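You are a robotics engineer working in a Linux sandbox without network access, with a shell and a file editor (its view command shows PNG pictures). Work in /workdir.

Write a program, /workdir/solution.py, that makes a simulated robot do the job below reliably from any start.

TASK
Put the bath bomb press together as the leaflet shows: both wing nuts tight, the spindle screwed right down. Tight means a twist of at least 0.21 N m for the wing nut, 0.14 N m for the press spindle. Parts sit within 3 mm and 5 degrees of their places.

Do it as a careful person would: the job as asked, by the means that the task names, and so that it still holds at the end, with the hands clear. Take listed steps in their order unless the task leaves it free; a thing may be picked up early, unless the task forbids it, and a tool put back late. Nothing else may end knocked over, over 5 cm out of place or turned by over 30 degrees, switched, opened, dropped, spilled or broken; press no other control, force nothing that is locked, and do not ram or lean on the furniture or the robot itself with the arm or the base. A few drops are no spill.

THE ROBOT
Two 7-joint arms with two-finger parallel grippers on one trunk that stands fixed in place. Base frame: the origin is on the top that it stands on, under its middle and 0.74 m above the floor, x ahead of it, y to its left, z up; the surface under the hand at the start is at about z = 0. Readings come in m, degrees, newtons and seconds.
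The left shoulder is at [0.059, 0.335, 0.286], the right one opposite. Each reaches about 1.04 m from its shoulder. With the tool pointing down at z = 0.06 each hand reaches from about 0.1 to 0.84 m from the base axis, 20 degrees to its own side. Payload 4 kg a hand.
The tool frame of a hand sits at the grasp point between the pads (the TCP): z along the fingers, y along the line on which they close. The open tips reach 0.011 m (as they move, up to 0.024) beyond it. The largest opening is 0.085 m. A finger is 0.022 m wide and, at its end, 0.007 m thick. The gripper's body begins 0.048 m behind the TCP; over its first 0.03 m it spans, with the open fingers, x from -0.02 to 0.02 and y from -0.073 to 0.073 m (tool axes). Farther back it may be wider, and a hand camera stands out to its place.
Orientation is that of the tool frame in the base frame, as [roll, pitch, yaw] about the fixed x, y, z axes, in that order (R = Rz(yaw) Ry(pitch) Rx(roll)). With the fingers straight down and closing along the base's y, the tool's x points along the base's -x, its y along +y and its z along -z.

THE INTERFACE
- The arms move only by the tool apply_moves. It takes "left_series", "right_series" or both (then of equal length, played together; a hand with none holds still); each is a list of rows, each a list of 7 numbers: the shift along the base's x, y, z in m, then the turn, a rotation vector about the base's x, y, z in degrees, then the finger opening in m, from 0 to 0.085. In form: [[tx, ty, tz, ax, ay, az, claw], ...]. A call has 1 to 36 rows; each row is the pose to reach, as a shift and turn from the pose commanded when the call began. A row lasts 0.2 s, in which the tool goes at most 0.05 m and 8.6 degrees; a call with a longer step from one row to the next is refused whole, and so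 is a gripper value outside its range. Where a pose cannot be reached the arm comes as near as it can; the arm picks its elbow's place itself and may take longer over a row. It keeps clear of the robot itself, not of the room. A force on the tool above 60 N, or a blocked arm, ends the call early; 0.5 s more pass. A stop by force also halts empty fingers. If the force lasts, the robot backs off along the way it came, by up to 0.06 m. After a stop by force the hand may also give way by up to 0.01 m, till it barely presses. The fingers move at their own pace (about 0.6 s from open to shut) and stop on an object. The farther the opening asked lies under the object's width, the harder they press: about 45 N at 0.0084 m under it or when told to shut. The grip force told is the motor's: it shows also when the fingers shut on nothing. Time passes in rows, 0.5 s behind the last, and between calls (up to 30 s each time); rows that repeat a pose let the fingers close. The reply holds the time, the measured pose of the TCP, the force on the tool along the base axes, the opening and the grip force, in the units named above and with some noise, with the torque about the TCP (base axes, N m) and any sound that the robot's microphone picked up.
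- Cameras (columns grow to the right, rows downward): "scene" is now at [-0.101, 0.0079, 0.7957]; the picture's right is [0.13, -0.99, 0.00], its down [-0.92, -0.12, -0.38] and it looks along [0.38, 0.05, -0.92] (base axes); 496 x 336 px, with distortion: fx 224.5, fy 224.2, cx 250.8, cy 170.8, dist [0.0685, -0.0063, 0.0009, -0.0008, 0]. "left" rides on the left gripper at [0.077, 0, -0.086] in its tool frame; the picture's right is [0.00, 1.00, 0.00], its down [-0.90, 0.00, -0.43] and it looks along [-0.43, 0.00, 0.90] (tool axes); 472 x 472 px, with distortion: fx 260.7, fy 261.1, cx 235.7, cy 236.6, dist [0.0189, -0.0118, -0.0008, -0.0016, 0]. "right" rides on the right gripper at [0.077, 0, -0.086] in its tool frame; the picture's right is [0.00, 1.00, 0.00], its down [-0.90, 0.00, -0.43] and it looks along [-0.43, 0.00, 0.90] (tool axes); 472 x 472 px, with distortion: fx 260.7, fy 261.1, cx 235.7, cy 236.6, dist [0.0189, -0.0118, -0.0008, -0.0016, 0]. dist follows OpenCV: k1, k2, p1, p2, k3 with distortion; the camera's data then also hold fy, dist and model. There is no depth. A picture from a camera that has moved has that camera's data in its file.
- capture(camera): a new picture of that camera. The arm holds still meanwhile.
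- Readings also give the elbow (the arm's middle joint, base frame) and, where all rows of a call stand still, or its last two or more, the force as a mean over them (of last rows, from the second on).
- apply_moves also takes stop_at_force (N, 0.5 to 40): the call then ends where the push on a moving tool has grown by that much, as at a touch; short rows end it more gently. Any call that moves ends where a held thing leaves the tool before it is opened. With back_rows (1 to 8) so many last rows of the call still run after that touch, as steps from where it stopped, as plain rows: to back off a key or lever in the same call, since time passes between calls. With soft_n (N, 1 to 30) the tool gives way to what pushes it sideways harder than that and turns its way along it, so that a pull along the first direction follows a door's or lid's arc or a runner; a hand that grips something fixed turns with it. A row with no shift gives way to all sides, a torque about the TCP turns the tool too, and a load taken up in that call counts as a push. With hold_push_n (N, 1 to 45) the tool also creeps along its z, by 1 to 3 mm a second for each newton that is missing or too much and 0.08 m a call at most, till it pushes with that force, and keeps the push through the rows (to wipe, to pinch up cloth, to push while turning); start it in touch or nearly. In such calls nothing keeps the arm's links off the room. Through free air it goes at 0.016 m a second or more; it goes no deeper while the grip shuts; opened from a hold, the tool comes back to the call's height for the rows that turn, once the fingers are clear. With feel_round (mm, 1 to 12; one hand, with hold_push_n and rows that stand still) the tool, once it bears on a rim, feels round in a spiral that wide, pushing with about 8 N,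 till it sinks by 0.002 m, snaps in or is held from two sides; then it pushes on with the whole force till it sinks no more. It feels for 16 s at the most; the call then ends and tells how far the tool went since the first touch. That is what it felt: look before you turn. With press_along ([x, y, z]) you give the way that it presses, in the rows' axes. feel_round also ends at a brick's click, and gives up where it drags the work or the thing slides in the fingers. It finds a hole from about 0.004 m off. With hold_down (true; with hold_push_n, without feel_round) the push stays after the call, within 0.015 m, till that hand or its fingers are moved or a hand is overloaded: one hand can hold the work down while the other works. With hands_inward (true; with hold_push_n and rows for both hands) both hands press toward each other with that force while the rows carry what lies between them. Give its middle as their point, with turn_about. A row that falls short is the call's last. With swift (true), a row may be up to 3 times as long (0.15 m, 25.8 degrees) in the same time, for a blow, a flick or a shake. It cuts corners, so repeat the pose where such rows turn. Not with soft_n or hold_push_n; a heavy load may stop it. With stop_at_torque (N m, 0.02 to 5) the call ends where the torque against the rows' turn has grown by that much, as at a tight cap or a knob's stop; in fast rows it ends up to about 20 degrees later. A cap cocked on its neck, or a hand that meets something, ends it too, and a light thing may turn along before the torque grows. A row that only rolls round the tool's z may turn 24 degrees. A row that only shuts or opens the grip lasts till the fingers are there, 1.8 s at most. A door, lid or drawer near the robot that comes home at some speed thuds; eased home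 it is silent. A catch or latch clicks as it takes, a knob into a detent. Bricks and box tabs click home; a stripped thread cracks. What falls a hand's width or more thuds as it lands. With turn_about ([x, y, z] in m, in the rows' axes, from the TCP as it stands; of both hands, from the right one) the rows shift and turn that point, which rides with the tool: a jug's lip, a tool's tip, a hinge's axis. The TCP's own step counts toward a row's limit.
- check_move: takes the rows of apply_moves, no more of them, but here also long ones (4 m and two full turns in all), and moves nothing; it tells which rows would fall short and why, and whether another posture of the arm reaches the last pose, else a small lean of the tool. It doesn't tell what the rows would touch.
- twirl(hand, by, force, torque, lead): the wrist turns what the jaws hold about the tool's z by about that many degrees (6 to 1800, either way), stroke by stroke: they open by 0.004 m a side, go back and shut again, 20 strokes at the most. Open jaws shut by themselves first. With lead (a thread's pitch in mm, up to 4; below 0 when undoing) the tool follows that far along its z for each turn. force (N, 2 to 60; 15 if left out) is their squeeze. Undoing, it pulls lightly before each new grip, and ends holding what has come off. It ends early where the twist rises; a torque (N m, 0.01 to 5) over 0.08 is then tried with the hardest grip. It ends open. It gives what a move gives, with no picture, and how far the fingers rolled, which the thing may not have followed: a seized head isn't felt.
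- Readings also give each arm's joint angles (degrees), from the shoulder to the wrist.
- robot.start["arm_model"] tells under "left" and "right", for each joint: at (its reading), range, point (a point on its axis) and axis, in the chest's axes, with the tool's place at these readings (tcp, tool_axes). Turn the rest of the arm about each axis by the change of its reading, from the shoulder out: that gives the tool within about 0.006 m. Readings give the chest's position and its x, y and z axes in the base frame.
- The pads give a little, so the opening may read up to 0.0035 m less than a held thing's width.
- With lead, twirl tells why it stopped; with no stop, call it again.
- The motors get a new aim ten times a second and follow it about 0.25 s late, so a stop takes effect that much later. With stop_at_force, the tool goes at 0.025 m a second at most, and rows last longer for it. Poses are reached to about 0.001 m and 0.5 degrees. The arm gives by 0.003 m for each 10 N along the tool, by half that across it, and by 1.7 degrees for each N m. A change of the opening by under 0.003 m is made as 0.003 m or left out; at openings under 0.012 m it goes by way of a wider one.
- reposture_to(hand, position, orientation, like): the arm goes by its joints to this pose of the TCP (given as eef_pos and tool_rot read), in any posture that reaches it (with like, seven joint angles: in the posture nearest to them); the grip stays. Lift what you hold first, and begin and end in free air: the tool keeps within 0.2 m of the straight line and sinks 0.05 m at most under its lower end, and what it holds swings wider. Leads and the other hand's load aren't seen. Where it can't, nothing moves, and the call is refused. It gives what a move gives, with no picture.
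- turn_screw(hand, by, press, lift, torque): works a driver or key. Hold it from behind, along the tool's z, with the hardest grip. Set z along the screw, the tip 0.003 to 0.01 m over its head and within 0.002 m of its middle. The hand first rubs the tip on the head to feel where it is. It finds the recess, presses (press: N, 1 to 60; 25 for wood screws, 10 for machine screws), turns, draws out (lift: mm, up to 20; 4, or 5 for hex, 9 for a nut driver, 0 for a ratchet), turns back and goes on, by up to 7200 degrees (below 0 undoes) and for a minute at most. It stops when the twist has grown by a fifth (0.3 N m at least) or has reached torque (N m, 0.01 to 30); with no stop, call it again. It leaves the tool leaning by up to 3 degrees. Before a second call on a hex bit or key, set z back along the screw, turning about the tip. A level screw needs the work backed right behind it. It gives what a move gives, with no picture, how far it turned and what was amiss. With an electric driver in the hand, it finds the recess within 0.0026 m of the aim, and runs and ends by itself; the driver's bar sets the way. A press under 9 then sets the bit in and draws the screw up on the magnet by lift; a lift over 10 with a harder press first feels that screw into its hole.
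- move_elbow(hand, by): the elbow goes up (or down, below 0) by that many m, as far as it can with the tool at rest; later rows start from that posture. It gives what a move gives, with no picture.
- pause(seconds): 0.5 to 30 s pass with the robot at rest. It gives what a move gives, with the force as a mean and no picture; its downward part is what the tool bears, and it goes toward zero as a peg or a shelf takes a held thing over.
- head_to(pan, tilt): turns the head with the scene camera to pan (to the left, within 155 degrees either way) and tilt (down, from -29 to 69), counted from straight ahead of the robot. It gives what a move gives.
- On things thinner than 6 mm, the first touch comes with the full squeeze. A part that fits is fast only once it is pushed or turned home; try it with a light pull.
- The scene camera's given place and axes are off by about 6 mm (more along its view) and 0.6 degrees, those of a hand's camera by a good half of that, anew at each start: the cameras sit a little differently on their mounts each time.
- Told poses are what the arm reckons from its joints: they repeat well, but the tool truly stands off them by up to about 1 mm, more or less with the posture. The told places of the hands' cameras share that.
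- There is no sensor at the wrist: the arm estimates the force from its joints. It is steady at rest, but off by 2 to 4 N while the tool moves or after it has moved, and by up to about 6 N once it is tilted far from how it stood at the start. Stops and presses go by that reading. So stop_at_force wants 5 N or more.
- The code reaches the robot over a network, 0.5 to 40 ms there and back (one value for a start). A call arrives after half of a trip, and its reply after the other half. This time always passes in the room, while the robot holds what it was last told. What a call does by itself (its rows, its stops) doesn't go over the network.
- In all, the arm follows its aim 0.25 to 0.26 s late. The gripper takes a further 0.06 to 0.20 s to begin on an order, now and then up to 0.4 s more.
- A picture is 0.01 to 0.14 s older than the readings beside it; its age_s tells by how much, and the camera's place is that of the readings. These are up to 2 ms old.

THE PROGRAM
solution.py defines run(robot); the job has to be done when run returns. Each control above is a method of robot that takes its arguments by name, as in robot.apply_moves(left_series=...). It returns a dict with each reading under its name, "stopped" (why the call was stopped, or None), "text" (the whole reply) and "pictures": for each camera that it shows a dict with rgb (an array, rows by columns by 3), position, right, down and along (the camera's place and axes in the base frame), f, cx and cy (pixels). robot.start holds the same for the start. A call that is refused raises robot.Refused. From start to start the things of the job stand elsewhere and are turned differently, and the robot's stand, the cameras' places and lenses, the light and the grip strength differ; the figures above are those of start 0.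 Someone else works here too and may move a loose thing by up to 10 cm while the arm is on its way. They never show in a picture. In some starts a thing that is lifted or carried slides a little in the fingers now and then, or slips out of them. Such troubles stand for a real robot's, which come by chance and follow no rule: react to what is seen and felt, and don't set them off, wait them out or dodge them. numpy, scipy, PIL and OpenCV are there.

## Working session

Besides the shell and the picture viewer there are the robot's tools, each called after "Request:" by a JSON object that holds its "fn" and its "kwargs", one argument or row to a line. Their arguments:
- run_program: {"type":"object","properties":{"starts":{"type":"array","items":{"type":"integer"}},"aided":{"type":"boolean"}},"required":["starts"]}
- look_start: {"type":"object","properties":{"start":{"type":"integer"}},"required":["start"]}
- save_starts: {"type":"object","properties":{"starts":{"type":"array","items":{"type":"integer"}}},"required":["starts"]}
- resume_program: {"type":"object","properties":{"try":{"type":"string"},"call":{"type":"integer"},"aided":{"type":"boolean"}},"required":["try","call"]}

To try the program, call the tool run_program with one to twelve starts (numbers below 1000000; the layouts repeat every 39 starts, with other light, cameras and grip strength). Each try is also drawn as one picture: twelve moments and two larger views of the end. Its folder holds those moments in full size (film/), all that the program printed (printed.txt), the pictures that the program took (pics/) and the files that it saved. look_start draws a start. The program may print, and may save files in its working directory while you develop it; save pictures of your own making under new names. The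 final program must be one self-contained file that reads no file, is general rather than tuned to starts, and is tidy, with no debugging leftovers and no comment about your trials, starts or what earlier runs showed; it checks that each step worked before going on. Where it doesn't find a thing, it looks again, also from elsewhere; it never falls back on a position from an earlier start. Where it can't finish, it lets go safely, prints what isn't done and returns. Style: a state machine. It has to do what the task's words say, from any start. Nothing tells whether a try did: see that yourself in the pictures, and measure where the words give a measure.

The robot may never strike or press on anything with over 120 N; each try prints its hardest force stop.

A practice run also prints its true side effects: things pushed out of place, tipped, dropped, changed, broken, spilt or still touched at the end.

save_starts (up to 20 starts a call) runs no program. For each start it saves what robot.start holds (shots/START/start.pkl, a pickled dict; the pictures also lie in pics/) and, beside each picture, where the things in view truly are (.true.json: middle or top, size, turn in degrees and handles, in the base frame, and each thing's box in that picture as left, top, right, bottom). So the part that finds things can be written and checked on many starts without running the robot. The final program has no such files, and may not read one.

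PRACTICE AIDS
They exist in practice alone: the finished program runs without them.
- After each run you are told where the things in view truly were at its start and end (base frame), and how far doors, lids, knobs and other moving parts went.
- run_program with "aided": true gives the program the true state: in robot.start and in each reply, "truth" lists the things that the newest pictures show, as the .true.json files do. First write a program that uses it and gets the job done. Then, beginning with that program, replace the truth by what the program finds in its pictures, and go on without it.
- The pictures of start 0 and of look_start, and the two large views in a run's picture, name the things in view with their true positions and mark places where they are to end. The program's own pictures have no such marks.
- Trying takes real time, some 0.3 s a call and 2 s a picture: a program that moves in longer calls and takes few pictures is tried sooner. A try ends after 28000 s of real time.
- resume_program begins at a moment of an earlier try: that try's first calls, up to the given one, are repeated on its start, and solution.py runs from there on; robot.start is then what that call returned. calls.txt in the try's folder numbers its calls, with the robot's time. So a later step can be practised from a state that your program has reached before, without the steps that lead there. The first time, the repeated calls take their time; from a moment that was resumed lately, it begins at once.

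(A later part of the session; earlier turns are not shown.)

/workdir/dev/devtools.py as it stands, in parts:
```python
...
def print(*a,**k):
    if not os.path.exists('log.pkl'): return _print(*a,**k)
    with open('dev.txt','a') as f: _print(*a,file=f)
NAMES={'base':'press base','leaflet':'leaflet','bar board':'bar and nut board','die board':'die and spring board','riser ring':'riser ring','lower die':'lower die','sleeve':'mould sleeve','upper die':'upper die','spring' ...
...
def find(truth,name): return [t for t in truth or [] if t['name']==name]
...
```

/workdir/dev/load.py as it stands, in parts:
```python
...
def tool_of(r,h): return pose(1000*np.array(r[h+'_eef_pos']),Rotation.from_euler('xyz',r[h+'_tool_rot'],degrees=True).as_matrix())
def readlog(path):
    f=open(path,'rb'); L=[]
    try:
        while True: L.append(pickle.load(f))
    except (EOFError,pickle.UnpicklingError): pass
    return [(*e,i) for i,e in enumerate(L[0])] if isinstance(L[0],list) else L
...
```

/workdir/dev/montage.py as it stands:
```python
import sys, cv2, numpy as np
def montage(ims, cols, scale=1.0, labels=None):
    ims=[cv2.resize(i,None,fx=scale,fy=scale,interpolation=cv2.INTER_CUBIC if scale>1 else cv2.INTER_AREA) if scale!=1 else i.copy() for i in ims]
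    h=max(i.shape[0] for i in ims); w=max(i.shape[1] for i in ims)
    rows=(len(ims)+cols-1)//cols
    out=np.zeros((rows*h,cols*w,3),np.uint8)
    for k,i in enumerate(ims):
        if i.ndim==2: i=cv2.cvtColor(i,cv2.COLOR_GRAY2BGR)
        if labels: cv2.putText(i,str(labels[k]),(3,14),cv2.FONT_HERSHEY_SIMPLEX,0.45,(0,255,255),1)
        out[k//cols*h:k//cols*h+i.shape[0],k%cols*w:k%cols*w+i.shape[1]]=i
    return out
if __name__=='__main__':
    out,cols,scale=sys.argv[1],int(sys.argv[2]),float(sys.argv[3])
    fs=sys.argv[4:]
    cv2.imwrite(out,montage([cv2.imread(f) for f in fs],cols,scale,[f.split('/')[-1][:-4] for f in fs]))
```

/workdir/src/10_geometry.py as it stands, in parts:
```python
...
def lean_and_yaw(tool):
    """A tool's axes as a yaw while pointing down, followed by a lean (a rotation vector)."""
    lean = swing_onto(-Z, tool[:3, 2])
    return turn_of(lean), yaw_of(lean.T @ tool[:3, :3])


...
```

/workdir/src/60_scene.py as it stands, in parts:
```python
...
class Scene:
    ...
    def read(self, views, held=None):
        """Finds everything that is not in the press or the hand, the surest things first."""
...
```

```bash
cd /workdir && cat dev/load.py | head -60; python3 - <<'E'
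exec(open('/workdir/dev/load.py').read())
for n,k,r,i in readlog('runs/021_start1/log.pkl'):
    if i>=650 and isinstance(r,dict) and r.get('truth'):
        T=find(r['truth'],'press spindle')
        if T: print(i,n,{k:v for k,v in T[0].items() if k in('centre','tilt','turn','yaw','size')})
    if i in(663,664,665,666,667): print(i,r['text'][:600] if i==667 else r['time_s'])
E
ls runs/021_start1; tail -30 runs/021_start1/printed.txt
```

```text
import glob,sys,pickle,time
sys.path.insert(0,'/workdir/dev')
from montage import montage
for _f in sorted(glob.glob('/workdir/src/*.py')): exec(compile(open(_f).read(),_f,'exec'),globals())
np.set_printoptions(precision=2,suppress=True,linewidth=200)
import fingers as FG
from scipy.optimize import least_squares
A_=np.arcsin(0.43)
MOUNT0=pose([77,0,-86.5],np.array([[0,1,0],[-np.cos(A_),0,-np.sin(A_)],[-np.sin(A_),0,np.cos(A_)]]).T)
def tool_of(r,h): return pose(1000*np.array(r[h+'_eef_pos']),Rotation.from_euler('xyz',r[h+'_tool_rot'],degrees=True).as_matrix())
def readlog(path):
    f=open(path,'rb'); L=[]
    try:
        while True: L.append(pickle.load(f))
    except (EOFError,pickle.UnpicklingError): pass
    return [(*e,i) for i,e in enumerate(L[0])] if isinstance(L[0],list) else L
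def shots(path):
    out=[]
    for n,k,r,i in readlog(path):
        if isinstance(r,dict) and 'left_eef_pos' in r: last=r
        if n=='capture':
            h=k['camera']; out.append(dict(i=i,side=h,pic=r['pictures'][h],tool=tool_of(last,h) if h!='scene' else None,read=last,tag=r.get('tag'),truth=r.get('truth'),width=1000*last.get(h+'_gripper_width',0)))
    return out
def tpose(t): 
    R=turn(Z*t['yaw']); return pose(1000*np.array(t['centre'])-Z*500*t['size'][2],R)
def draw(view,items,crop=None,S=3,others=(),gain=170):
    im=np.clip(view.rgb[:,:,::-1]*gain,0,255).astype(np.uint8)
    pts=[view.project(sh.outline(p,view,others)[0]) for sh,p in items]
    x0=y0=0
    if crop:
        a=np.concatenate(pts) if sum(map(len,pts)) else view.project(items[0][1][:3,3])[None]
        c=(a.min(0)+a.max(0))/2; x0,y0=np.clip(c-crop/2,0,view.size-crop).astype(int); im=im[y0:y0+crop,x0:x0+crop]
    im=cv2.resize(im,None,fx=S,fy=S,interpolation=cv2.INTER_CUBIC)
    for k,q in enumerate(pts):
        for u in q: cv2.circle(im,tuple(np.round(((u-[x0,y0]+.5)*S-.5)*8).astype(int)),7,[(0,0,255),(0,255,0),(255,0,255),(255,0,0)][k%4],-1,cv2.LINE_AA,3)
    return im
def hand_view(pic,tool,mount,width=85,white=None):
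    return View(pic,tool@mount,white_of(pic) if white is None else white,[s.at(tool) for s in finger_solids(width)+BODY_SOLIDS[:2]])
def old_views(names,side,run='005_start0'):
    ds=[pickle.load(open(f'/workdir/runs/{run}/{n}.pkl','rb')) for n in names]
    m,g=true_mount([d['pic'] for d in ds],MOUNT0)
    w=np.median([white_of(d['pic']) for d in ds],0)
    return [hand_view(d['pic'],told_camera(d['pic'])@inverse(MOUNT0),m,85,w) for d in ds],ds[0]['truth']
def pfit(make,par,P,views,free,spread,reaches=(4,3,2,1.5,1.5),others=(),mountfree=False):
    """fit pose + named shape parameters"""
    par=dict(par); P0=P.copy(); par0=dict(par)
    for reach in reaches:
        J=[];O=[];C=[]
        for v in views:
            sh=make(**par); 
            def allp(sh,P):
                pts,tg=carry(P,sh.edges[:,:3]),sh.edges[:,3:6]@P[:3,:3].T; r=sh.edges[:,6:]
                tw=v.eye-pts; tw-=tg*(tw*tg).sum(1,keepdims=True); ln=np.abs(r)/np.maximum(np.linalg.norm(tw,axis=1,keepdims=True),1e-6)
                pts=pts+np.abs(r)*np.minimum(ln,1)*unit(tw); pts+=r*np.sqrt(np.maximum(1-ln**2,0))*np.cross(tg,unit(tw)); return pts,tg
            pts,tg=allp(sh,P); vis=sh.outline(P,v,others)[0]
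            if not len(vis): continue
            m=np.array([(np.abs(vis-q).sum(1)<1e-6).any() for q in pts])
            px,n=v.across(pts[m],tg[m]); off,cl=v.edge_near(px,n,reach,sh.hue)
            cols=[pixel_rates(v,pts[m],n,P[:3,3])]
            for k in free:
650 apply_moves {'centre': [0.34, -0.257, 0.046], 'size': [0.048, 0.042, 0.076], 'yaw': -146.0, 'tilt': 3}
651 apply_moves {'centre': [0.339, -0.257, 0.084], 'size': [0.048, 0.042, 0.076], 'yaw': -146.0, 'tilt': 3}
652 check_move {'centre': [0.339, -0.257, 0.084], 'size': [0.048, 0.042, 0.076], 'yaw': -146.0, 'tilt': 3}
653 apply_moves {'centre': [0.185, 0.032, 0.231], 'size': [0.048, 0.042, 0.076], 'yaw': 66.0, 'tilt': 3}
654 capture {'centre': [0.185, 0.032, 0.231], 'size': [0.048, 0.042, 0.076], 'yaw': 66.0, 'tilt': 3}
655 check_move {'centre': [0.185, 0.032, 0.231], 'size': [0.048, 0.042, 0.076], 'yaw': 66.0, 'tilt': 4}
656 apply_moves {'centre': [0.185, 0.03, 0.211], 'size': [0.048, 0.042, 0.076], 'yaw': 131.0, 'tilt': 2}
657 capture {'centre': [0.185, 0.03, 0.211], 'size': [0.048, 0.042, 0.076], 'yaw': 131.0, 'tilt': 2}
658 apply_moves {'centre': [0.183, 0.033, 0.203], 'size': [0.048, 0.042, 0.076], 'yaw': 132.0, 'tilt': 2}
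659 apply_moves {'centre': [0.184, 0.033, 0.202], 'size': [0.048, 0.042, 0.076], 'yaw': 131.0, 'tilt': 2}
660 apply_moves {'centre': [0.184, 0.032, 0.202], 'size': [0.048, 0.042, 0.076], 'yaw': 132.0, 'tilt': 2}
661 apply_moves {'centre': [0.183, 0.032, 0.203], 'size': [0.048, 0.042, 0.076], 'yaw': 131.0, 'tilt': 2}
662 apply_moves {'centre': [0.184, 0.032, 0.202], 'size': [0.048, 0.042, 0.076], 'yaw': 131.0, 'tilt': 2}
663 apply_moves {'centre': [0.184, 0.032, 0.198], 'size': [0.048, 0.042, 0.076], 'yaw': 132.0, 'tilt': 2}
663 1094.3
664 apply_moves {'centre': [0.186, 0.033, 0.192], 'size': [0.048, 0.042, 0.076], 'yaw': -48.0, 'tilt': 0}
664 1099.5
665 apply_moves {'centre': [0.186, 0.033, 0.175], 'size': [0.048, 0.042, 0.076], 'yaw': -48.0, 'tilt': 0}
665 1100.4
666 apply_moves {'centre': [0.186, 0.033, 0.175], 'size': [0.048, 0.042, 0.076], 'yaw': -48.0, 'tilt': 0}
666 1103.4
667 apply_moves {'centre': [0.186, 0.033, 0.175], 'size': [0.048, 0.042, 0.076], 'yaw': -48.0, 'tilt': 0}
667 time_s: 1105.8
left_eef_pos: [0.2994, 0.5397, 0.3301]
left_tool_rot: [-180.0, 0.0, 50.1]
left_force: [1.2, 1.1, -1.8]
left_mean force: [1.14, 1.19, -1.76]
left_ft_torque: [-0.26, 0.18, 0.11]
left_gripper_width: 0.0444
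left_grasp_force: 0.1
left_joint angles: [51.9, -7.7, 86.8, 102.4, 7.8, 78.1, -16.8]
left_elbow: [0.038, 0.3761, 0.7038]
right_eef_pos: [0.1836, 0.0333, 0.2368]
right_tool_rot: [179.9, 1.6, -168.2]
right_force: [-0.1, -0.2, 0.3]
right_mean force: [-0.77, 0.08, 5.1]
right_ft_torque: [-0.29, -0.24, -0.22]
right_gripper_width: 0.0311
right_grasp_force: 0.4
right_joint angles: [23.7,
668 apply_moves {'centre': [0.186, 0.033, 0.175], 'size': [0.048, 0.042, 0.076], 'yaw': -48.0, 'tilt': 0}
669 apply_moves {'centre': [0.186, 0.033, 0.175], 'size': [0.048, 0.042, 0.076], 'yaw': -48.0, 'tilt': 0}
670 check_move {'centre': [0.186, 0.033, 0.175], 'size': [0.048, 0.042, 0.076], 'yaw': -48.0, 'tilt': 0}
671 apply_moves {'centre': [0.186, 0.033, 0.175], 'size': [0.048, 0.042, 0.076], 'yaw': -48.0, 'tilt': 0}
672 move_elbow {'centre': [0.186, 0.033, 0.175], 'size': [0.048, 0.042, 0.076], 'yaw': -48.0, 'tilt': 0}
673 check_move {'centre': [0.186, 0.033, 0.175], 'size': [0.048, 0.042, 0.076], 'yaw': -48.0, 'tilt': 0}
674 apply_moves {'centre': [0.186, 0.033, 0.175], 'size': [0.048, 0.042, 0.076], 'yaw': -48.0, 'tilt': 0}
675 capture {'centre': [0.186, 0.033, 0.175], 'size': [0.048, 0.042, 0.076], 'yaw': -48.0, 'tilt': 0}
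676 check_move {'centre': [0.186, 0.033, 0.175], 'size': [0.048, 0.042, 0.076], 'yaw': -48.0, 'tilt': 0}
677 apply_moves {'centre': [0.186, 0.033, 0.175], 'size': [0.048, 0.042, 0.076], 'yaw': -48.0, 'tilt': 0}
678 capture {'centre': [0.186, 0.033, 0.175], 'size': [0.048, 0.042, 0.076], 'yaw': -48.0, 'tilt': 0}
679 check_move {'centre': [0.186, 0.033, 0.175], 'size': [0.048, 0.042, 0.076], 'yaw': -48.0, 'tilt': 0}
680 apply_moves {'centre': [0.186, 0.033, 0.175], 'size': [0.048, 0.042, 0.076], 'yaw': -48.0, 'tilt': 0}
681 move_elbow {'centre': [0.186, 0.033, 0.175], 'size': [0.048, 0.042, 0.076], 'yaw': -48.0, 'tilt': 0}
682 check_move {'centre': [0.186, 0.033, 0.175], 'size': [0.048, 0.042, 0.076], 'yaw': -48.0, 'tilt': 0}
683 apply_moves {'centre': [0.186, 0.033, 0.175], 'size': [0.048, 0.042, 0.076], 'yaw': -48.0, 'tilt': 0}
684 capture {'centre': [0.186, 0.033, 0.175], 'size': [0.048, 0.042, 0.076], 'yaw': -48.0, 'tilt': 0}
685 check_move {'centre': [0.186, 0.033, 0.175], 'size': [0.048, 0.042, 0.076], 'yaw': -48.0, 'tilt': 0}
686 apply_moves {'centre': [0.186, 0.033, 0.175], 'size': [0.048, 0.042, 0.076], 'yaw': -48.0, 'tilt': 0}
687 capture {'centre': [0.186, 0.033, 0.175], 'size': [0.048, 0.042, 0.076], 'yaw': -48.0, 'tilt': 0}
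688 apply_moves {'centre': [0.186, 0.033, 0.175], 'size': [0.048, 0.042, 0.076], 'yaw': -48.0, 'tilt': 0}
689 apply_moves {'centre': [0.186, 0.033, 0.175], 'size': [0.048, 0.042, 0.076], 'yaw': -48.0, 'tilt': 0}
690 check_move {'centre': [0.186, 0.033, 0.175], 'size': [0.048, 0.042, 0.076], 'yaw': -48.0, 'tilt': 0}
691 apply_moves {'centre': [0.186, 0.033, 0.175], 'size': [0.048, 0.042, 0.076], 'yaw': -48.0, 'tilt': 0}
692 apply_moves {'centre': [0.186, 0.033, 0.175], 'size': [0.048, 0.042, 0.076], 'yaw': -48.0, 'tilt': 0}
693 check_move {'centre': [0.186, 0.033, 0.175], 'size': [0.048, 0.042, 0.076], 'yaw': -48.0, 'tilt': 0}
694 apply_moves {'centre': [0.186, 0.033, 0.175], 'size': [0.048, 0.042, 0.076], 'yaw': -48.0, 'tilt': 0}
695 check_move {'centre': [0.186, 0.033, 0.175], 'size': [0.048, 0.042, 0.076], 'yaw': -48.0, 'tilt': 0}
696 apply_moves {'centre': [0.186, 0.033, 0.175], 'size': [0.048, 0.042, 0.076], 'yaw': -48.0, 'tilt': 0}
697 capture {'centre': [0.186, 0.033, 0.175], 'size': [0.048, 0.042, 0.076], 'yaw': -48.0, 'tilt': 0}
698 check_move {'centre': [0.186, 0.033, 0.175], 'size': [0.048, 0.042, 0.076], 'yaw': -48.0, 'tilt': 0}
699 apply_moves {'centre': [0.186, 0.033, 0.175], 'size': [0.048, 0.042, 0.076], 'yaw': -48.0, 'tilt': 0}
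700 capture {'centre': [0.186, 0.033, 0.175], 'size': [0.048, 0.042, 0.076], 'yaw': -48.0, 'tilt': 0}
701 check_move {'centre': [0.186, 0.033, 0.175], 'size': [0.048, 0.042, 0.076], 'yaw': -48.0, 'tilt': 0}
702 apply_moves {'centre': [0.186, 0.033, 0.175], 'size': [0.048, 0.042, 0.076], 'yaw': -48.0, 'tilt': 0}
703 capture {'centre': [0.186, 0.033, 0.175], 'size': [0.048, 0.042, 0.076], 'yaw': -48.0, 'tilt': 0}
704 check_move {'centre': [0.186, 0.033, 0.175], 'size': [0.048, 0.042, 0.076], 'yaw': -48.0, 'tilt': 0}
705 check_move {'centre': [0.186, 0.033, 0.175], 'size': [0.048, 0.042, 0.076], 'yaw': -48.0, 'tilt': 0}
706 check_move {'centre': [0.186, 0.033, 0.175], 'size': [0.048, 0.042, 0.076], 'yaw': -48.0, 'tilt': 0}
707 check_move {'centre': [0.186, 0.033, 0.175], 'size': [0.048, 0.042, 0.076], 'yaw': -48.0, 'tilt': 0}
708 check_move {'centre': [0.186, 0.033, 0.175], 'size': [0.048, 0.042, 0.076], 'yaw': -48.0, 'tilt': 0}
709 apply_moves {'centre': [0.186, 0.033, 0.175], 'size': [0.048, 0.042, 0.076], 'yaw': -48.0, 'tilt': 0}
710 reposture_to {'centre': [0.186, 0.033, 0.175], 'size': [0.048, 0.042, 0.076], 'yaw': -48.0, 'tilt': 0}
711 check_move {'centre': [0.186, 0.033, 0.175], 'size': [0.048, 0.042, 0.076], 'yaw': -48.0, 'tilt': 0}
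712 apply_moves {'centre': [0.186, 0.033, 0.175], 'size': [0.048, 0.042, 0.076], 'yaw': -48.0, 'tilt': 0}
713 capture {'centre': [0.186, 0.033, 0.175], 'size': [0.048, 0.042, 0.076], 'yaw': -48.0, 'tilt': 0}
714 check_move {'centre': [0.186, 0.033, 0.175], 'size': [0.048, 0.042, 0.076], 'yaw': -48.0, 'tilt': 0}
715 apply_moves {'centre': [0.186, 0.033, 0.175], 'size': [0.048, 0.042, 0.076], 'yaw': -48.0, 'tilt': 0}
716 capture {'centre': [0.186, 0.033, 0.175], 'size': [0.048, 0.042, 0.076], 'yaw': -48.0, 'tilt': 0}
717 check_move {'centre': [0.186, 0.033, 0.175], 'size': [0.048, 0.042, 0.076], 'yaw': -48.0, 'tilt': 0}
718 apply_moves {'centre': [0.186, 0.033, 0.175], 'size': [0.048, 0.042, 0.076], 'yaw': -48.0, 'tilt': 0}
719 check_move {'centre': [0.186, 0.033, 0.175], 'size': [0.048, 0.042, 0.076], 'yaw': -48.0, 'tilt': 0}
720 apply_moves {'centre': [0.186, 0.033, 0.175], 'size': [0.048, 0.042, 0.076], 'yaw': -48.0, 'tilt': 0}
721 capture {'centre': [0.186, 0.033, 0.175], 'size': [0.048, 0.042, 0.076], 'yaw': -48.0, 'tilt': 0}
722 check_move {'centre': [0.186, 0.033, 0.175], 'size': [0.048, 0.042, 0.076], 'yaw': -48.0, 'tilt': 0}
723 apply_moves {'centre': [0.186, 0.033, 0.175], 'size': [0.048, 0.042, 0.076], 'yaw': -48.0, 'tilt': 0}
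724 capture {'centre': [0.186, 0.033, 0.175], 'size': [0.048, 0.042, 0.076], 'yaw': -48.0, 'tilt': 0}
725 check_move {'centre': [0.186, 0.033, 0.175], 'size': [0.048, 0.042, 0.076], 'yaw': -48.0, 'tilt': 0}
726 apply_moves {'centre': [0.186, 0.033, 0.175], 'size': [0.048, 0.042, 0.076], 'yaw': -48.0, 'tilt': 0}
727 capture {'centre': [0.186, 0.033, 0.175], 'size': [0.048, 0.042, 0.076], 'yaw': -48.0, 'tilt': 0}
728 check_move {'centre': [0.186, 0.033, 0.175], 'size': [0.048, 0.042, 0.076], 'yaw': -48.0, 'tilt': 0}
729 apply_moves {'centre': [0.186, 0.033, 0.175], 'size': [0.048, 0.042, 0.076], 'yaw': -48.0, 'tilt': 0}
730 capture {'centre': [0.186, 0.033, 0.175], 'size': [0.048, 0.042, 0.076], 'yaw': -48.0, 'tilt': 0}
731 check_move {'centre': [0.186, 0.033, 0.175], 'size': [0.048, 0.042, 0.076], 'yaw': -48.0, 'tilt': 0}
732 apply_moves {'centre': [0.186, 0.033, 0.175], 'size': [0.048, 0.042, 0.076], 'yaw': -48.0, 'tilt': 0}
733 capture {'centre': [0.186, 0.033, 0.175], 'size': [0.048, 0.042, 0.076], 'yaw': -48.0, 'tilt': 0}
734 check_move {'centre': [0.186, 0.033, 0.175], 'size': [0.048, 0.042, 0.076], 'yaw': -48.0, 'tilt': 0}
735 apply_moves {'centre': [0.186, 0.033, 0.175], 'size': [0.048, 0.042, 0.076], 'yaw': -48.0, 'tilt': 0}
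736 check_move {'centre': [0.186, 0.033, 0.175], 'size': [0.048, 0.042, 0.076], 'yaw': -48.0, 'tilt': 0}
737 apply_moves {'centre': [0.186, 0.033, 0.175], 'size': [0.048, 0.042, 0.076], 'yaw': -48.0, 'tilt': 0}
738 move_elbow {'centre': [0.186, 0.033, 0.175], 'size': [0.048, 0.042, 0.076], 'yaw': -48.0, 'tilt': 0}
739 capture {'centre': [0.186, 0.033, 0.175], 'size': [0.048, 0.042, 0.076], 'yaw': -48.0, 'tilt': 0}
740 check_move {'centre': [0.186, 0.033, 0.175], 'size': [0.048, 0.042, 0.076], 'yaw': -48.0, 'tilt': 0}
741 apply_moves {'centre': [0.186, 0.033, 0.175], 'size': [0.048, 0.042, 0.076], 'yaw': -48.0, 'tilt': 0}
742 move_elbow {'centre': [0.186, 0.033, 0.175], 'size': [0.048, 0.042, 0.076], 'yaw': -48.0, 'tilt': 0}
743 capture {'centre': [0.186, 0.033, 0.175], 'size': [0.048, 0.042, 0.076], 'yaw': -48.0, 'tilt': 0}
744 check_move {'centre': [0.186, 0.033, 0.175], 'size': [0.048, 0.042, 0.076], 'yaw': -48.0, 'tilt': 0}
745 apply_moves {'centre': [0.186, 0.033, 0.175], 'size': [0.048, 0.042, 0.076], 'yaw': -48.0, 'tilt': 0}
746 check_move {'centre': [0.186, 0.033, 0.175], 'size': [0.048, 0.042, 0.076], 'yaw': -48.0, 'tilt': 0}
747 apply_moves {'centre': [0.186, 0.033, 0.175], 'size': [0.048, 0.042, 0.076], 'yaw': -48.0, 'tilt': 0}
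748 capture {'centre': [0.186, 0.033, 0.175], 'size': [0.048, 0.042, 0.076], 'yaw': -48.0, 'tilt': 0}
749 check_move {'centre': [0.186, 0.033, 0.175], 'size': [0.048, 0.042, 0.076], 'yaw': -48.0, 'tilt': 0}
750 apply_moves {'centre': [0.186, 0.033, 0.175], 'size': [0.048, 0.042, 0.076], 'yaw': -48.0, 'tilt': 0}
751 capture {'centre': [0.186, 0.033, 0.175], 'size': [0.048, 0.042, 0.076], 'yaw': -48.0, 'tilt': 0}
752 apply_moves {'centre': [0.186, 0.033, 0.175], 'size': [0.048, 0.042, 0.076], 'yaw': -48.0, 'tilt': 0}
753 apply_moves {'centre': [0.186, 0.033, 0.175], 'size': [0.048, 0.042, 0.076], 'yaw': -48.0, 'tilt': 0}
< truncated lines 187-488 >
...centre': [0.186, 0.033, 0.175], 'size': [0.048, 0.042, 0.076], 'yaw': -48.0, 'tilt': 0}
1056 capture {'centre': [0.186, 0.033, 0.175], 'size': [0.048, 0.042, 0.076], 'yaw': -48.0, 'tilt': 0}
1057 check_move {'centre': [0.186, 0.033, 0.175], 'size': [0.048, 0.042, 0.076], 'yaw': -48.0, 'tilt': 0}
1058 apply_moves {'centre': [0.186, 0.033, 0.175], 'size': [0.048, 0.042, 0.076], 'yaw': -48.0, 'tilt': 0}
1059 capture {'centre': [0.186, 0.033, 0.175], 'size': [0.048, 0.042, 0.076], 'yaw': -48.0, 'tilt': 0}
1060 check_move {'centre': [0.186, 0.033, 0.175], 'size': [0.048, 0.042, 0.076], 'yaw': -48.0, 'tilt': 0}
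1061 apply_moves {'centre': [0.186, 0.033, 0.175], 'size': [0.048, 0.042, 0.076], 'yaw': -48.0, 'tilt': 0}
1062 capture {'centre': [0.186, 0.033, 0.175], 'size': [0.048, 0.042, 0.076], 'yaw': -48.0, 'tilt': 0}
1063 check_move {'centre': [0.186, 0.033, 0.175], 'size': [0.048, 0.042, 0.076], 'yaw': -48.0, 'tilt': 0}
1064 apply_moves {'centre': [0.186, 0.033, 0.175], 'size': [0.048, 0.042, 0.076], 'yaw': -48.0, 'tilt': 0}
1065 capture {'centre': [0.186, 0.033, 0.175], 'size': [0.048, 0.042, 0.076], 'yaw': -48.0, 'tilt': 0}
1066 check_move {'centre': [0.186, 0.033, 0.175], 'size': [0.048, 0.042, 0.076], 'yaw': -48.0, 'tilt': 0}
1067 apply_moves {'centre': [0.186, 0.033, 0.175], 'size': [0.048, 0.042, 0.076], 'yaw': -48.0, 'tilt': 0}
1068 check_move {'centre': [0.186, 0.033, 0.175], 'size': [0.048, 0.042, 0.076], 'yaw': -48.0, 'tilt': 0}
1069 apply_moves {'centre': [0.186, 0.033, 0.175], 'size': [0.048, 0.042, 0.076], 'yaw': -48.0, 'tilt': 0}
1070 move_elbow {'centre': [0.186, 0.033, 0.175], 'size': [0.048, 0.042, 0.076], 'yaw': -48.0, 'tilt': 0}
1071 capture {'centre': [0.186, 0.033, 0.175], 'size': [0.048, 0.042, 0.076], 'yaw': -48.0, 'tilt': 0}
1072 check_move {'centre': [0.186, 0.033, 0.175], 'size': [0.048, 0.042, 0.076], 'yaw': -48.0, 'tilt': 0}
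1073 apply_moves {'centre': [0.186, 0.033, 0.175], 'size': [0.048, 0.042, 0.076], 'yaw': -48.0, 'tilt': 0}
1074 move_elbow {'centre': [0.186, 0.033, 0.175], 'size': [0.048, 0.042, 0.076], 'yaw': -48.0, 'tilt': 0}
1075 capture {'centre': [0.186, 0.033, 0.175], 'size': [0.048, 0.042, 0.076], 'yaw': -48.0, 'tilt': 0}
1076 check_move {'centre': [0.186, 0.033, 0.175], 'size': [0.048, 0.042, 0.076], 'yaw': -48.0, 'tilt': 0}
1077 apply_moves {'centre': [0.186, 0.033, 0.175], 'size': [0.048, 0.042, 0.076], 'yaw': -48.0, 'tilt': 0}
1078 check_move {'centre': [0.186, 0.033, 0.175], 'size': [0.048, 0.042, 0.076], 'yaw': -48.0, 'tilt': 0}
1079 apply_moves {'centre': [0.186, 0.033, 0.175], 'size': [0.048, 0.042, 0.076], 'yaw': -48.0, 'tilt': 0}
1080 capture {'centre': [0.186, 0.033, 0.175], 'size': [0.048, 0.042, 0.076], 'yaw': -48.0, 'tilt': 0}
1081 check_move {'centre': [0.186, 0.033, 0.175], 'size': [0.048, 0.042, 0.076], 'yaw': -48.0, 'tilt': 0}
1082 apply_moves {'centre': [0.186, 0.033, 0.175], 'size': [0.048, 0.042, 0.076], 'yaw': -48.0, 'tilt': 0}
1083 capture {'centre': [0.186, 0.033, 0.175], 'size': [0.048, 0.042, 0.076], 'yaw': -48.0, 'tilt': 0}
1084 apply_moves {'centre': [0.186, 0.033, 0.175], 'size': [0.048, 0.042, 0.076], 'yaw': -48.0, 'tilt': 0}
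1085 apply_moves {'centre': [0.186, 0.033, 0.175], 'size': [0.048, 0.042, 0.076], 'yaw': -48.0, 'tilt': 0}
1086 check_move {'centre': [0.186, 0.033, 0.175], 'size': [0.048, 0.042, 0.076], 'yaw': -48.0, 'tilt': 0}
1087 apply_moves {'centre': [0.186, 0.033, 0.175], 'size': [0.048, 0.042, 0.076], 'yaw': -48.0, 'tilt': 0}
1088 apply_moves {'centre': [0.186, 0.033, 0.175], 'size': [0.048, 0.042, 0.076], 'yaw': -48.0, 'tilt': 0}
1089 check_move {'centre': [0.186, 0.033, 0.175], 'size': [0.048, 0.042, 0.076], 'yaw': -48.0, 'tilt': 0}
1090 apply_moves {'centre': [0.186, 0.033, 0.175], 'size': [0.048, 0.042, 0.076], 'yaw': -48.0, 'tilt': 0}
1091 check_move {'centre': [0.186, 0.033, 0.175], 'size': [0.048, 0.042, 0.076], 'yaw': -48.0, 'tilt': 0}
1092 apply_moves {'centre': [0.186, 0.033, 0.175], 'size': [0.048, 0.042, 0.076], 'yaw': -48.0, 'tilt': 0}
1093 capture {'centre': [0.186, 0.033, 0.175], 'size': [0.048, 0.042, 0.076], 'yaw': -48.0, 'tilt': 0}
1094 check_move {'centre': [0.186, 0.033, 0.175], 'size': [0.048, 0.042, 0.076], 'yaw': -48.0, 'tilt': 0}
1095 apply_moves {'centre': [0.186, 0.033, 0.175], 'size': [0.048, 0.042, 0.076], 'yaw': -48.0, 'tilt': 0}
1096 capture {'centre': [0.186, 0.033, 0.175], 'size': [0.048, 0.042, 0.076], 'yaw': -48.0, 'tilt': 0}
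1097 check_move {'centre': [0.186, 0.033, 0.175], 'size': [0.048, 0.042, 0.076], 'yaw': -48.0, 'tilt': 0}
1098 apply_moves {'centre': [0.186, 0.033, 0.175], 'size': [0.048, 0.042, 0.076], 'yaw': -48.0, 'tilt': 0}
1099 capture {'centre': [0.186, 0.033, 0.175], 'size': [0.048, 0.042, 0.076], 'yaw': -48.0, 'tilt': 0}
1100 check_move {'centre': [0.186, 0.033, 0.175], 'size': [0.048, 0.042, 0.076], 'yaw': -48.0, 'tilt': 0}
1101 apply_moves {'centre': [0.186, 0.033, 0.175], 'size': [0.048, 0.042, 0.076], 'yaw': -48.0, 'tilt': 0}
1102 capture {'centre': [0.186, 0.033, 0.175], 'size': [0.048, 0.042, 0.076], 'yaw': -48.0, 'tilt': 0}
1103 check_move {'centre': [0.186, 0.033, 0.175], 'size': [0.048, 0.042, 0.076], 'yaw': -48.0, 'tilt': 0}
1104 apply_moves {'centre': [0.186, 0.033, 0.175], 'size': [0.048, 0.042, 0.076], 'yaw': -48.0, 'tilt': 0}
1105 capture {'centre': [0.186, 0.033, 0.175], 'size': [0.048, 0.042, 0.076], 'yaw': -48.0, 'tilt': 0}
1106 check_move {'centre': [0.186, 0.033, 0.175], 'size': [0.048, 0.042, 0.076], 'yaw': -48.0, 'tilt': 0}
1107 apply_moves {'centre': [0.186, 0.033, 0.175], 'size': [0.048, 0.042, 0.076], 'yaw': -48.0, 'tilt': 0}
1108 check_move {'centre': [0.186, 0.033, 0.175], 'size': [0.048, 0.042, 0.076], 'yaw': -48.0, 'tilt': 0}
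1109 apply_moves {'centre': [0.186, 0.033, 0.175], 'size': [0.048, 0.042, 0.076], 'yaw': -48.0, 'tilt': 0}
1110 capture {'centre': [0.186, 0.033, 0.175], 'size': [0.048, 0.042, 0.076], 'yaw': -48.0, 'tilt': 0}
1111 check_move {'centre': [0.186, 0.033, 0.175], 'size': [0.048, 0.042, 0.076], 'yaw': -48.0, 'tilt': 0}
1112 apply_moves {'centre': [0.186, 0.033, 0.175], 'size': [0.048, 0.042, 0.076], 'yaw': -48.0, 'tilt': 0}
1113 capture {'centre': [0.186, 0.033, 0.175], 'size': [0.048, 0.042, 0.076], 'yaw': -48.0, 'tilt': 0}
1114 check_move {'centre': [0.186, 0.033, 0.175], 'size': [0.048, 0.042, 0.076], 'yaw': -48.0, 'tilt': 0}
1115 apply_moves {'centre': [0.186, 0.033, 0.175], 'size': [0.048, 0.042, 0.076], 'yaw': -48.0, 'tilt': 0}
1116 capture {'centre': [0.186, 0.033, 0.175], 'size': [0.048, 0.042, 0.076], 'yaw': -48.0, 'tilt': 0}
1117 check_move {'centre': [0.186, 0.033, 0.175], 'size': [0.048, 0.042, 0.076], 'yaw': -48.0, 'tilt': 0}
1118 apply_moves {'centre': [0.186, 0.033, 0.175], 'size': [0.048, 0.042, 0.076], 'yaw': -48.0, 'tilt': 0}
1119 capture {'centre': [0.186, 0.033, 0.175], 'size': [0.048, 0.042, 0.076], 'yaw': -48.0, 'tilt': 0}
1120 check_move {'centre': [0.186, 0.033, 0.175], 'size': [0.048, 0.042, 0.076], 'yaw': -48.0, 'tilt': 0}
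1121 apply_moves {'centre': [0.186, 0.033, 0.175], 'size': [0.048, 0.042, 0.076], 'yaw': -48.0, 'tilt': 0}
1122 capture {'centre': [0.186, 0.033, 0.175], 'size': [0.048, 0.042, 0.076], 'yaw': -48.0, 'tilt': 0}
1123 check_move {'centre': [0.186, 0.033, 0.175], 'size': [0.048, 0.042, 0.076], 'yaw': -48.0, 'tilt': 0}
1124 apply_moves {'centre': [0.186, 0.033, 0.175], 'size': [0.048, 0.042, 0.076], 'yaw': -48.0, 'tilt': 0}
1125 check_move {'centre': [0.186, 0.033, 0.175], 'size': [0.048, 0.042, 0.076], 'yaw': -48.0, 'tilt': 0}
1126 apply_moves {'centre': [0.186, 0.033, 0.175], 'size': [0.048, 0.042, 0.076], 'yaw': -48.0, 'tilt': 0}
1127 move_elbow {'centre': [0.186, 0.033, 0.175], 'size': [0.048, 0.042, 0.076], 'yaw': -48.0, 'tilt': 0}
1128 capture {'centre': [0.186, 0.033, 0.175], 'size': [0.048, 0.042, 0.076], 'yaw': -48.0, 'tilt': 0}
1129 check_move {'centre': [0.186, 0.033, 0.175], 'size': [0.048, 0.042, 0.076], 'yaw': -48.0, 'tilt': 0}
1130 apply_moves {'centre': [0.186, 0.033, 0.175], 'size': [0.048, 0.042, 0.076], 'yaw': -48.0, 'tilt': 0}
1131 move_elbow {'centre': [0.186, 0.033, 0.175], 'size': [0.048, 0.042, 0.076], 'yaw': -48.0, 'tilt': 0}
1132 capture {'centre': [0.186, 0.033, 0.175], 'size': [0.048, 0.042, 0.076], 'yaw': -48.0, 'tilt': 0}
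1133 check_move {'centre': [0.186, 0.033, 0.175], 'size': [0.048, 0.042, 0.076], 'yaw': -48.0, 'tilt': 0}
1134 apply_moves {'centre': [0.186, 0.033, 0.175], 'size': [0.048, 0.042, 0.076], 'yaw': -48.0, 'tilt': 0}
1135 check_move {'centre': [0.186, 0.033, 0.175], 'size': [0.048, 0.042, 0.076], 'yaw': -48.0, 'tilt': 0}
1136 apply_moves {'centre': [0.186, 0.033, 0.175], 'size': [0.048, 0.042, 0.076], 'yaw': -48.0, 'tilt': 0}
1137 capture {'centre': [0.186, 0.033, 0.175], 'size': [0.048, 0.042, 0.076], 'yaw': -48.0, 'tilt': 0}
1138 check_move {'centre': [0.186, 0.033, 0.175], 'size': [0.048, 0.042, 0.076], 'yaw': -48.0, 'tilt': 0}
1139 apply_moves {'centre': [0.186, 0.033, 0.175], 'size': [0.048, 0.042, 0.076], 'yaw': -48.0, 'tilt': 0}
1140 move_elbow {'centre': [0.186, 0.033, 0.175], 'size': [0.048, 0.042, 0.076], 'yaw': -48.0, 'tilt': 0}
1141 capture {'centre': [0.186, 0.033, 0.175], 'size': [0.048, 0.042, 0.076], 'yaw': -48.0, 'tilt': 0}
1142 apply_moves {'centre': [0.186, 0.033, 0.175], 'size': [0.048, 0.042, 0.076], 'yaw': -48.0, 'tilt': 0}
1143 apply_moves {'centre': [0.186, 0.033, 0.175], 'size': [0.048, 0.042, 0.076], 'yaw': -48.0, 'tilt': 0}
1144 check_move {'centre': [0.186, 0.033, 0.175], 'size': [0.048, 0.042, 0.076], 'yaw': -48.0, 'tilt': 0}
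1145 apply_moves {'centre': [0.186, 0.033, 0.175], 'size': [0.048, 0.042, 0.076], 'yaw': -48.0, 'tilt': 0}
1146 apply_moves {'centre': [0.186, 0.033, 0.175], 'size': [0.048, 0.042, 0.076], 'yaw': -48.0, 'tilt': 0}
1147 check_move {'centre': [0.186, 0.033, 0.175], 'size': [0.048, 0.042, 0.076], 'yaw': -48.0, 'tilt': 0}
1148 apply_moves {'centre': [0.186, 0.033, 0.175], 'size': [0.048, 0.042, 0.076], 'yaw': -48.0, 'tilt': 0}
1149 check_move {'centre': [0.186, 0.033, 0.175], 'size': [0.048, 0.042, 0.076], 'yaw': -48.0, 'tilt': 0}
1150 apply_moves {'centre': [0.186, 0.033, 0.175], 'size': [0.048, 0.042, 0.076], 'yaw': -48.0, 'tilt': 0}
1151 capture {'centre': [0.186, 0.033, 0.175], 'size': [0.048, 0.042, 0.076], 'yaw': -48.0, 'tilt': 0}
1152 check_move {'centre': [0.186, 0.033, 0.175], 'size': [0.048, 0.042, 0.076], 'yaw': -48.0, 'tilt': 0}
1153 apply_moves {'centre': [0.186, 0.033, 0.175], 'size': [0.048, 0.042, 0.076], 'yaw': -48.0, 'tilt': 0}
1154 capture {'centre': [0.186, 0.033, 0.175], 'size': [0.048, 0.042, 0.076], 'yaw': -48.0, 'tilt': 0}
1155 check_move {'centre': [0.186, 0.033, 0.175], 'size': [0.048, 0.042, 0.076], 'yaw': -48.0, 'tilt': 0}
1156 apply_moves {'centre': [0.186, 0.033, 0.175], 'size': [0.048, 0.042, 0.076], 'yaw': -48.0, 'tilt': 0}
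1157 capture {'centre': [0.186, 0.033, 0.175], 'size': [0.048, 0.042, 0.076], 'yaw': -48.0, 'tilt': 0}
1158 check_move {'centre': [0.186, 0.033, 0.175], 'size': [0.048, 0.042, 0.076], 'yaw': -48.0, 'tilt': 0}
1159 apply_moves {'centre': [0.186, 0.033, 0.175], 'size': [0.048, 0.042, 0.076], 'yaw': -48.0, 'tilt': 0}
1160 capture {'centre': [0.186, 0.033, 0.175], 'size': [0.048, 0.042, 0.076], 'yaw': -48.0, 'tilt': 0}
1161 check_move {'centre': [0.186, 0.033, 0.175], 'size': [0.048, 0.042, 0.076], 'yaw': -48.0, 'tilt': 0}
1162 apply_moves {'centre': [0.186, 0.033, 0.175], 'size': [0.048, 0.042, 0.076], 'yaw': -48.0, 'tilt': 0}
1163 check_move {'centre': [0.186, 0.033, 0.175], 'size': [0.048, 0.042, 0.076], 'yaw': -48.0, 'tilt': 0}
1164 apply_moves {'centre': [0.186, 0.033, 0.175], 'size': [0.048, 0.042, 0.076], 'yaw': -48.0, 'tilt': 0}
1165 capture {'centre': [0.186, 0.033, 0.175], 'size': [0.048, 0.042, 0.076], 'yaw': -48.0, 'tilt': 0}
1166 check_move {'centre': [0.186, 0.033, 0.175], 'size': [0.048, 0.042, 0.076], 'yaw': -48.0, 'tilt': 0}
1167 apply_moves {'centre': [0.186, 0.033, 0.175], 'size': [0.048, 0.042, 0.076], 'yaw': -48.0, 'tilt': 0}
1168 capture {'centre': [0.186, 0.033, 0.175], 'size': [0.048, 0.042, 0.076], 'yaw': -48.0, 'tilt': 0}
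1169 check_move {'centre': [0.186, 0.033, 0.175], 'size': [0.048, 0.042, 0.076], 'yaw': -48.0, 'tilt': 0}
1170 apply_moves {'centre': [0.186, 0.033, 0.175], 'size': [0.048, 0.042, 0.076], 'yaw': -48.0, 'tilt': 0}
1171 capture {'centre': [0.186, 0.033, 0.175], 'size': [0.048, 0.042, 0.076], 'yaw': -48.0, 'tilt': 0}
1172 check_move {'centre': [0.186, 0.033, 0.175], 'size': [0.048, 0.042, 0.076], 'yaw': -48.0, 'tilt': 0}
1173 apply_moves {'centre': [0.186, 0.033, 0.175], 'size': [0.048, 0.042, 0.076], 'yaw': -48.0, 'tilt': 0}
1174 capture {'centre': [0.186, 0.033, 0.175], 'size': [0.048, 0.042, 0.076], 'yaw': -48.0, 'tilt': 0}
1175 check_move {'centre': [0.186, 0.033, 0.175], 'size': [0.048, 0.042, 0.076], 'yaw': -48.0, 'tilt': 0}
1176 apply_moves {'centre': [0.186, 0.033, 0.175], 'size': [0.048, 0.042, 0.076], 'yaw': -48.0, 'tilt': 0}
1177 check_move {'centre': [0.186, 0.033, 0.175], 'size': [0.048, 0.042, 0.076], 'yaw': -48.0, 'tilt': 0}
1178 apply_moves {'centre': [0.186, 0.033, 0.175], 'size': [0.048, 0.042, 0.076], 'yaw': -48.0, 'tilt': 0}
1179 capture {'centre': [0.186, 0.033, 0.175], 'size': [0.048, 0.042, 0.076], 'yaw': -48.0, 'tilt': 0}
1180 check_move {'centre': [0.186, 0.033, 0.175], 'size': [0.048, 0.042, 0.076], 'yaw': -48.0, 'tilt': 0}
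1181 apply_moves {'centre': [0.186, 0.033, 0.175], 'size': [0.048, 0.042, 0.076], 'yaw': -48.0, 'tilt': 0}
1182 move_elbow {'centre': [0.186, 0.033, 0.175], 'size': [0.048, 0.042, 0.076], 'yaw': -48.0, 'tilt': 0}
1183 capture {'centre': [0.186, 0.033, 0.175], 'size': [0.048, 0.042, 0.076], 'yaw': -48.0, 'tilt': 0}
1184 check_move {'centre': [0.186, 0.033, 0.175], 'size': [0.048, 0.042, 0.076], 'yaw': -48.0, 'tilt': 0}
1185 apply_moves {'centre': [0.186, 0.033, 0.175], 'size': [0.048, 0.042, 0.076], 'yaw': -48.0, 'tilt': 0}
1186 check_move {'centre': [0.186, 0.033, 0.175], 'size': [0.048, 0.042, 0.076], 'yaw': -48.0, 'tilt': 0}
1187 apply_moves {'centre': [0.186, 0.033, 0.175], 'size': [0.048, 0.042, 0.076], 'yaw': -48.0, 'tilt': 0}
1188 capture {'centre': [0.186, 0.033, 0.175], 'size': [0.048, 0.042, 0.076], 'yaw': -48.0, 'tilt': 0}
1189 check_move {'centre': [0.186, 0.033, 0.175], 'size': [0.048, 0.042, 0.076], 'yaw': -48.0, 'tilt': 0}
1190 apply_moves {'centre': [0.186, 0.033, 0.175], 'size': [0.048, 0.042, 0.076], 'yaw': -48.0, 'tilt': 0}
1191 apply_moves {'centre': [0.186, 0.033, 0.175], 'size': [0.048, 0.042, 0.076], 'yaw': -48.0, 'tilt': 0}
1192 capture {'centre': [0.186, 0.033, 0.175], 'size': [0.048, 0.042, 0.076], 'yaw': -48.0, 'tilt': 0}
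1193 check_move {'centre': [0.186, 0.033, 0.175], 'size': [0.048, 0.042, 0.076], 'yaw': -48.0, 'tilt': 0}
1194 apply_moves {'centre': [0.186, 0.033, 0.175], 'size': [0.048, 0.042, 0.076], 'yaw': -48.0, 'tilt': 0}
1195 apply_moves {'centre': [0.186, 0.033, 0.175], 'size': [0.048, 0.042, 0.076], 'yaw': -48.0, 'tilt': 0}
calls.txt
cp
dev.txt
film
film.png
fits
log.pkl
pics
printed.txt
solution.py
```

```bash
cd /workdir && cat > dev/tr.py <<'E'
# tr.py RUN lo hi NAME : truth of a thing per call (changes only), with the moving hand's z/yaw/Tz
exec(open('/workdir/dev/load.py').read())
run,lo,hi,name=sys.argv[1],int(sys.argv[2]),int(sys.argv[3]),sys.argv[4]; last=None; c=0
for n,k,r,i in readlog(f'runs/{run}/log.pkl'):
    if lo<=i<=hi and isinstance(r,dict) and r.get('truth') and n=='apply_moves':
        T=[(*t['centre'],t['yaw'],t['tilt']) for t in find(r['truth'],NAMES[name])]
        h='left' if 'left_series' in k else 'right'; t=tool_of(r,h)
        if T!=last and c<40: c+=1; print(i,T,f"| {h[0]} {t[:3,3].round(1)} yaw {lean_and_yaw(t)[1]:.0f} w{1000*r[h+'_gripper_width']:.1f} Tz {r[h+'_ft_torque'][2]:.2f} Fz {r[h+'_force'][2]}")
        last=T
E
python3 dev/tr.py 021_start10 797 871 spindle
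```

```text
798 [(0.168, 0.14, 0.2, -74.0, 1)] | l [166.8 139.7 237.4] yaw 46 w41.6 Tz -0.03 Fz -1.9
799 [(0.169, 0.141, 0.202, -74.0, 1)] | l [167.7 140.5 239.4] yaw 46 w41.6 Tz -0.20 Fz -2.7
800 [(0.168, 0.141, 0.2, -74.0, 1)] | l [167.3 140.5 237.9] yaw 46 w41.6 Tz -0.26 Fz -0.8
801 [(0.167, 0.14, 0.193, -74.0, 1)] | l [166.4 140.  230.9] yaw 46 w41.6 Tz -0.02 Fz 0.0
802 [(0.168, 0.139, 0.195, 106.0, 1)] | l [167.6 140.  232.3] yaw -134 w41.6 Tz -0.11 Fz -1.5
803 [(0.168, 0.14, 0.175, 106.0, 0)] | l [167.6 140.  232.3] yaw -134 w64.4 Tz -0.13 Fz 0.1
806 [(0.168, 0.14, 0.174, -74.0, 0)] | l [167.2 139.9 230.5] yaw -134 w41.6 Tz -0.06 Fz 2.7
807 [(0.168, 0.14, 0.174, -75.0, 0)] | l [167.2 140.  230.4] yaw -134 w64.8 Tz -0.10 Fz -1.4
809 [(0.168, 0.14, 0.174, -74.0, 0)] | l [167.2 139.4 228.9] yaw 46 w41.6 Tz 0.00 Fz -0.2
810 [(0.168, 0.14, 0.173, 105.0, 0)] | l [167.4 140.  228. ] yaw -134 w41.6 Tz -0.26 Fz 3.2
813 [(0.168, 0.14, 0.173, 106.0, 0)] | l [166.9 139.5 226.4] yaw 46 w41.6 Tz -0.24 Fz 0.1
814 [(0.168, 0.14, 0.173, -55.0, 0)] | l [167.3 140.7 225.7] yaw -115 w41.6 Tz -0.01 Fz -2.0
815 [(0.168, 0.14, 0.173, -61.0, 0)] | l [167.4 140.7 225.7] yaw -121 w41.6 Tz -0.09 Fz -1.0
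819 [(0.168, 0.14, 0.172, 106.0, 0)] | l [167.3 140.1 225.2] yaw -134 w41.6 Tz -0.10 Fz 6.1
823 [(0.168, 0.14, 0.171, -74.0, 0)] | l [167.4 140.  220.8] yaw -134 w41.6 Tz 0.01 Fz -0.8
827 [(0.168, 0.14, 0.171, -81.0, 0)] | l [167.5 139.9 221.7] yaw 39 w41.6 Tz -0.10 Fz 0.5
828 [(0.168, 0.14, 0.171, -87.0, 0)] | l [167.5 139.9 221.7] yaw 33 w41.6 Tz -0.17 Fz -0.6
831 [(0.168, 0.14, 0.17, 105.0, 0)] | l [167.4 140.1 220.8] yaw -134 w41.6 Tz -0.13 Fz 4.6
834 [(0.168, 0.14, 0.17, 106.0, 0)] | l [167.1 139.1 218.3] yaw 46 w41.6 Tz -0.08 Fz 0.1
835 [(0.168, 0.14, 0.169, -75.0, 0)] | l [167.8 140.6 217.3] yaw -135 w41.6 Tz -0.13 Fz -0.5
838 [(0.168, 0.14, 0.169, -74.0, 0)] | l [167.6 139.8 217.9] yaw 46 w41.6 Tz -0.13 Fz 0.4
839 [(0.168, 0.14, 0.168, 106.0, 0)] | l [167.3 140.1 217. ] yaw -134 w41.6 Tz -0.11 Fz 6.2
843 [(0.168, 0.14, 0.168, -74.0, 0)] | l [167.7 140.5 213.2] yaw -134 w41.6 Tz -0.17 Fz -0.9
844 [(0.168, 0.14, 0.168, -75.0, 0)] | l [167.7 140.5 213.1] yaw -134 w64.8 Tz -0.12 Fz 0.3
847 [(0.168, 0.14, 0.168, -88.0, 0)] | l [166.6 139.4 214. ] yaw 32 w41.6 Tz -0.16 Fz -0.9
848 [(0.168, 0.14, 0.168, -94.0, 0)] | l [166.6 139.5 213.9] yaw 26 w41.6 Tz -0.26 Fz 0.7
851 [(0.168, 0.14, 0.167, 106.0, 0)] | l [168.  140.8 212.8] yaw -134 w41.6 Tz -0.19 Fz 4.4
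855 [(0.168, 0.14, 0.167, 82.0, 0)] | l [166.2 139.3 209.7] yaw 22 w41.6 Tz -0.06 Fz -0.4
856 [(0.168, 0.14, 0.167, 76.0, 0)] | l [166.1 139.4 209.7] yaw 16 w41.6 Tz -0.01 Fz 0.4
859 [(0.168, 0.14, 0.166, -74.0, 0)] | l [168.2 141.  209. ] yaw -134 w41.6 Tz -0.25 Fz 0.6
860 [(0.168, 0.14, 0.166, -75.0, 0)] | l [168.2 141.  209. ] yaw -134 w64.8 Tz -0.25 Fz -0.2
863 [(0.168, 0.14, 0.165, 118.0, 0)] | l [168.2 141.5 209.1] yaw -122 w41.6 Tz -0.32 Fz 0.3
864 [(0.168, 0.14, 0.165, 112.0, 0)] | l [168.4 141.4 209. ] yaw -128 w41.6 Tz 0.26 Fz 1.0
868 [(0.168, 0.14, 0.165, 105.0, 0)] | l [168.1 140.3 207.7] yaw 45 w41.6 Tz 0.30 Fz -0.6
870 [(0.168, 0.14, 0.165, 106.0, 0)] | l [167.2 139.6 207.4] yaw 38 w64.0 Tz -0.11 Fz -1.3
```

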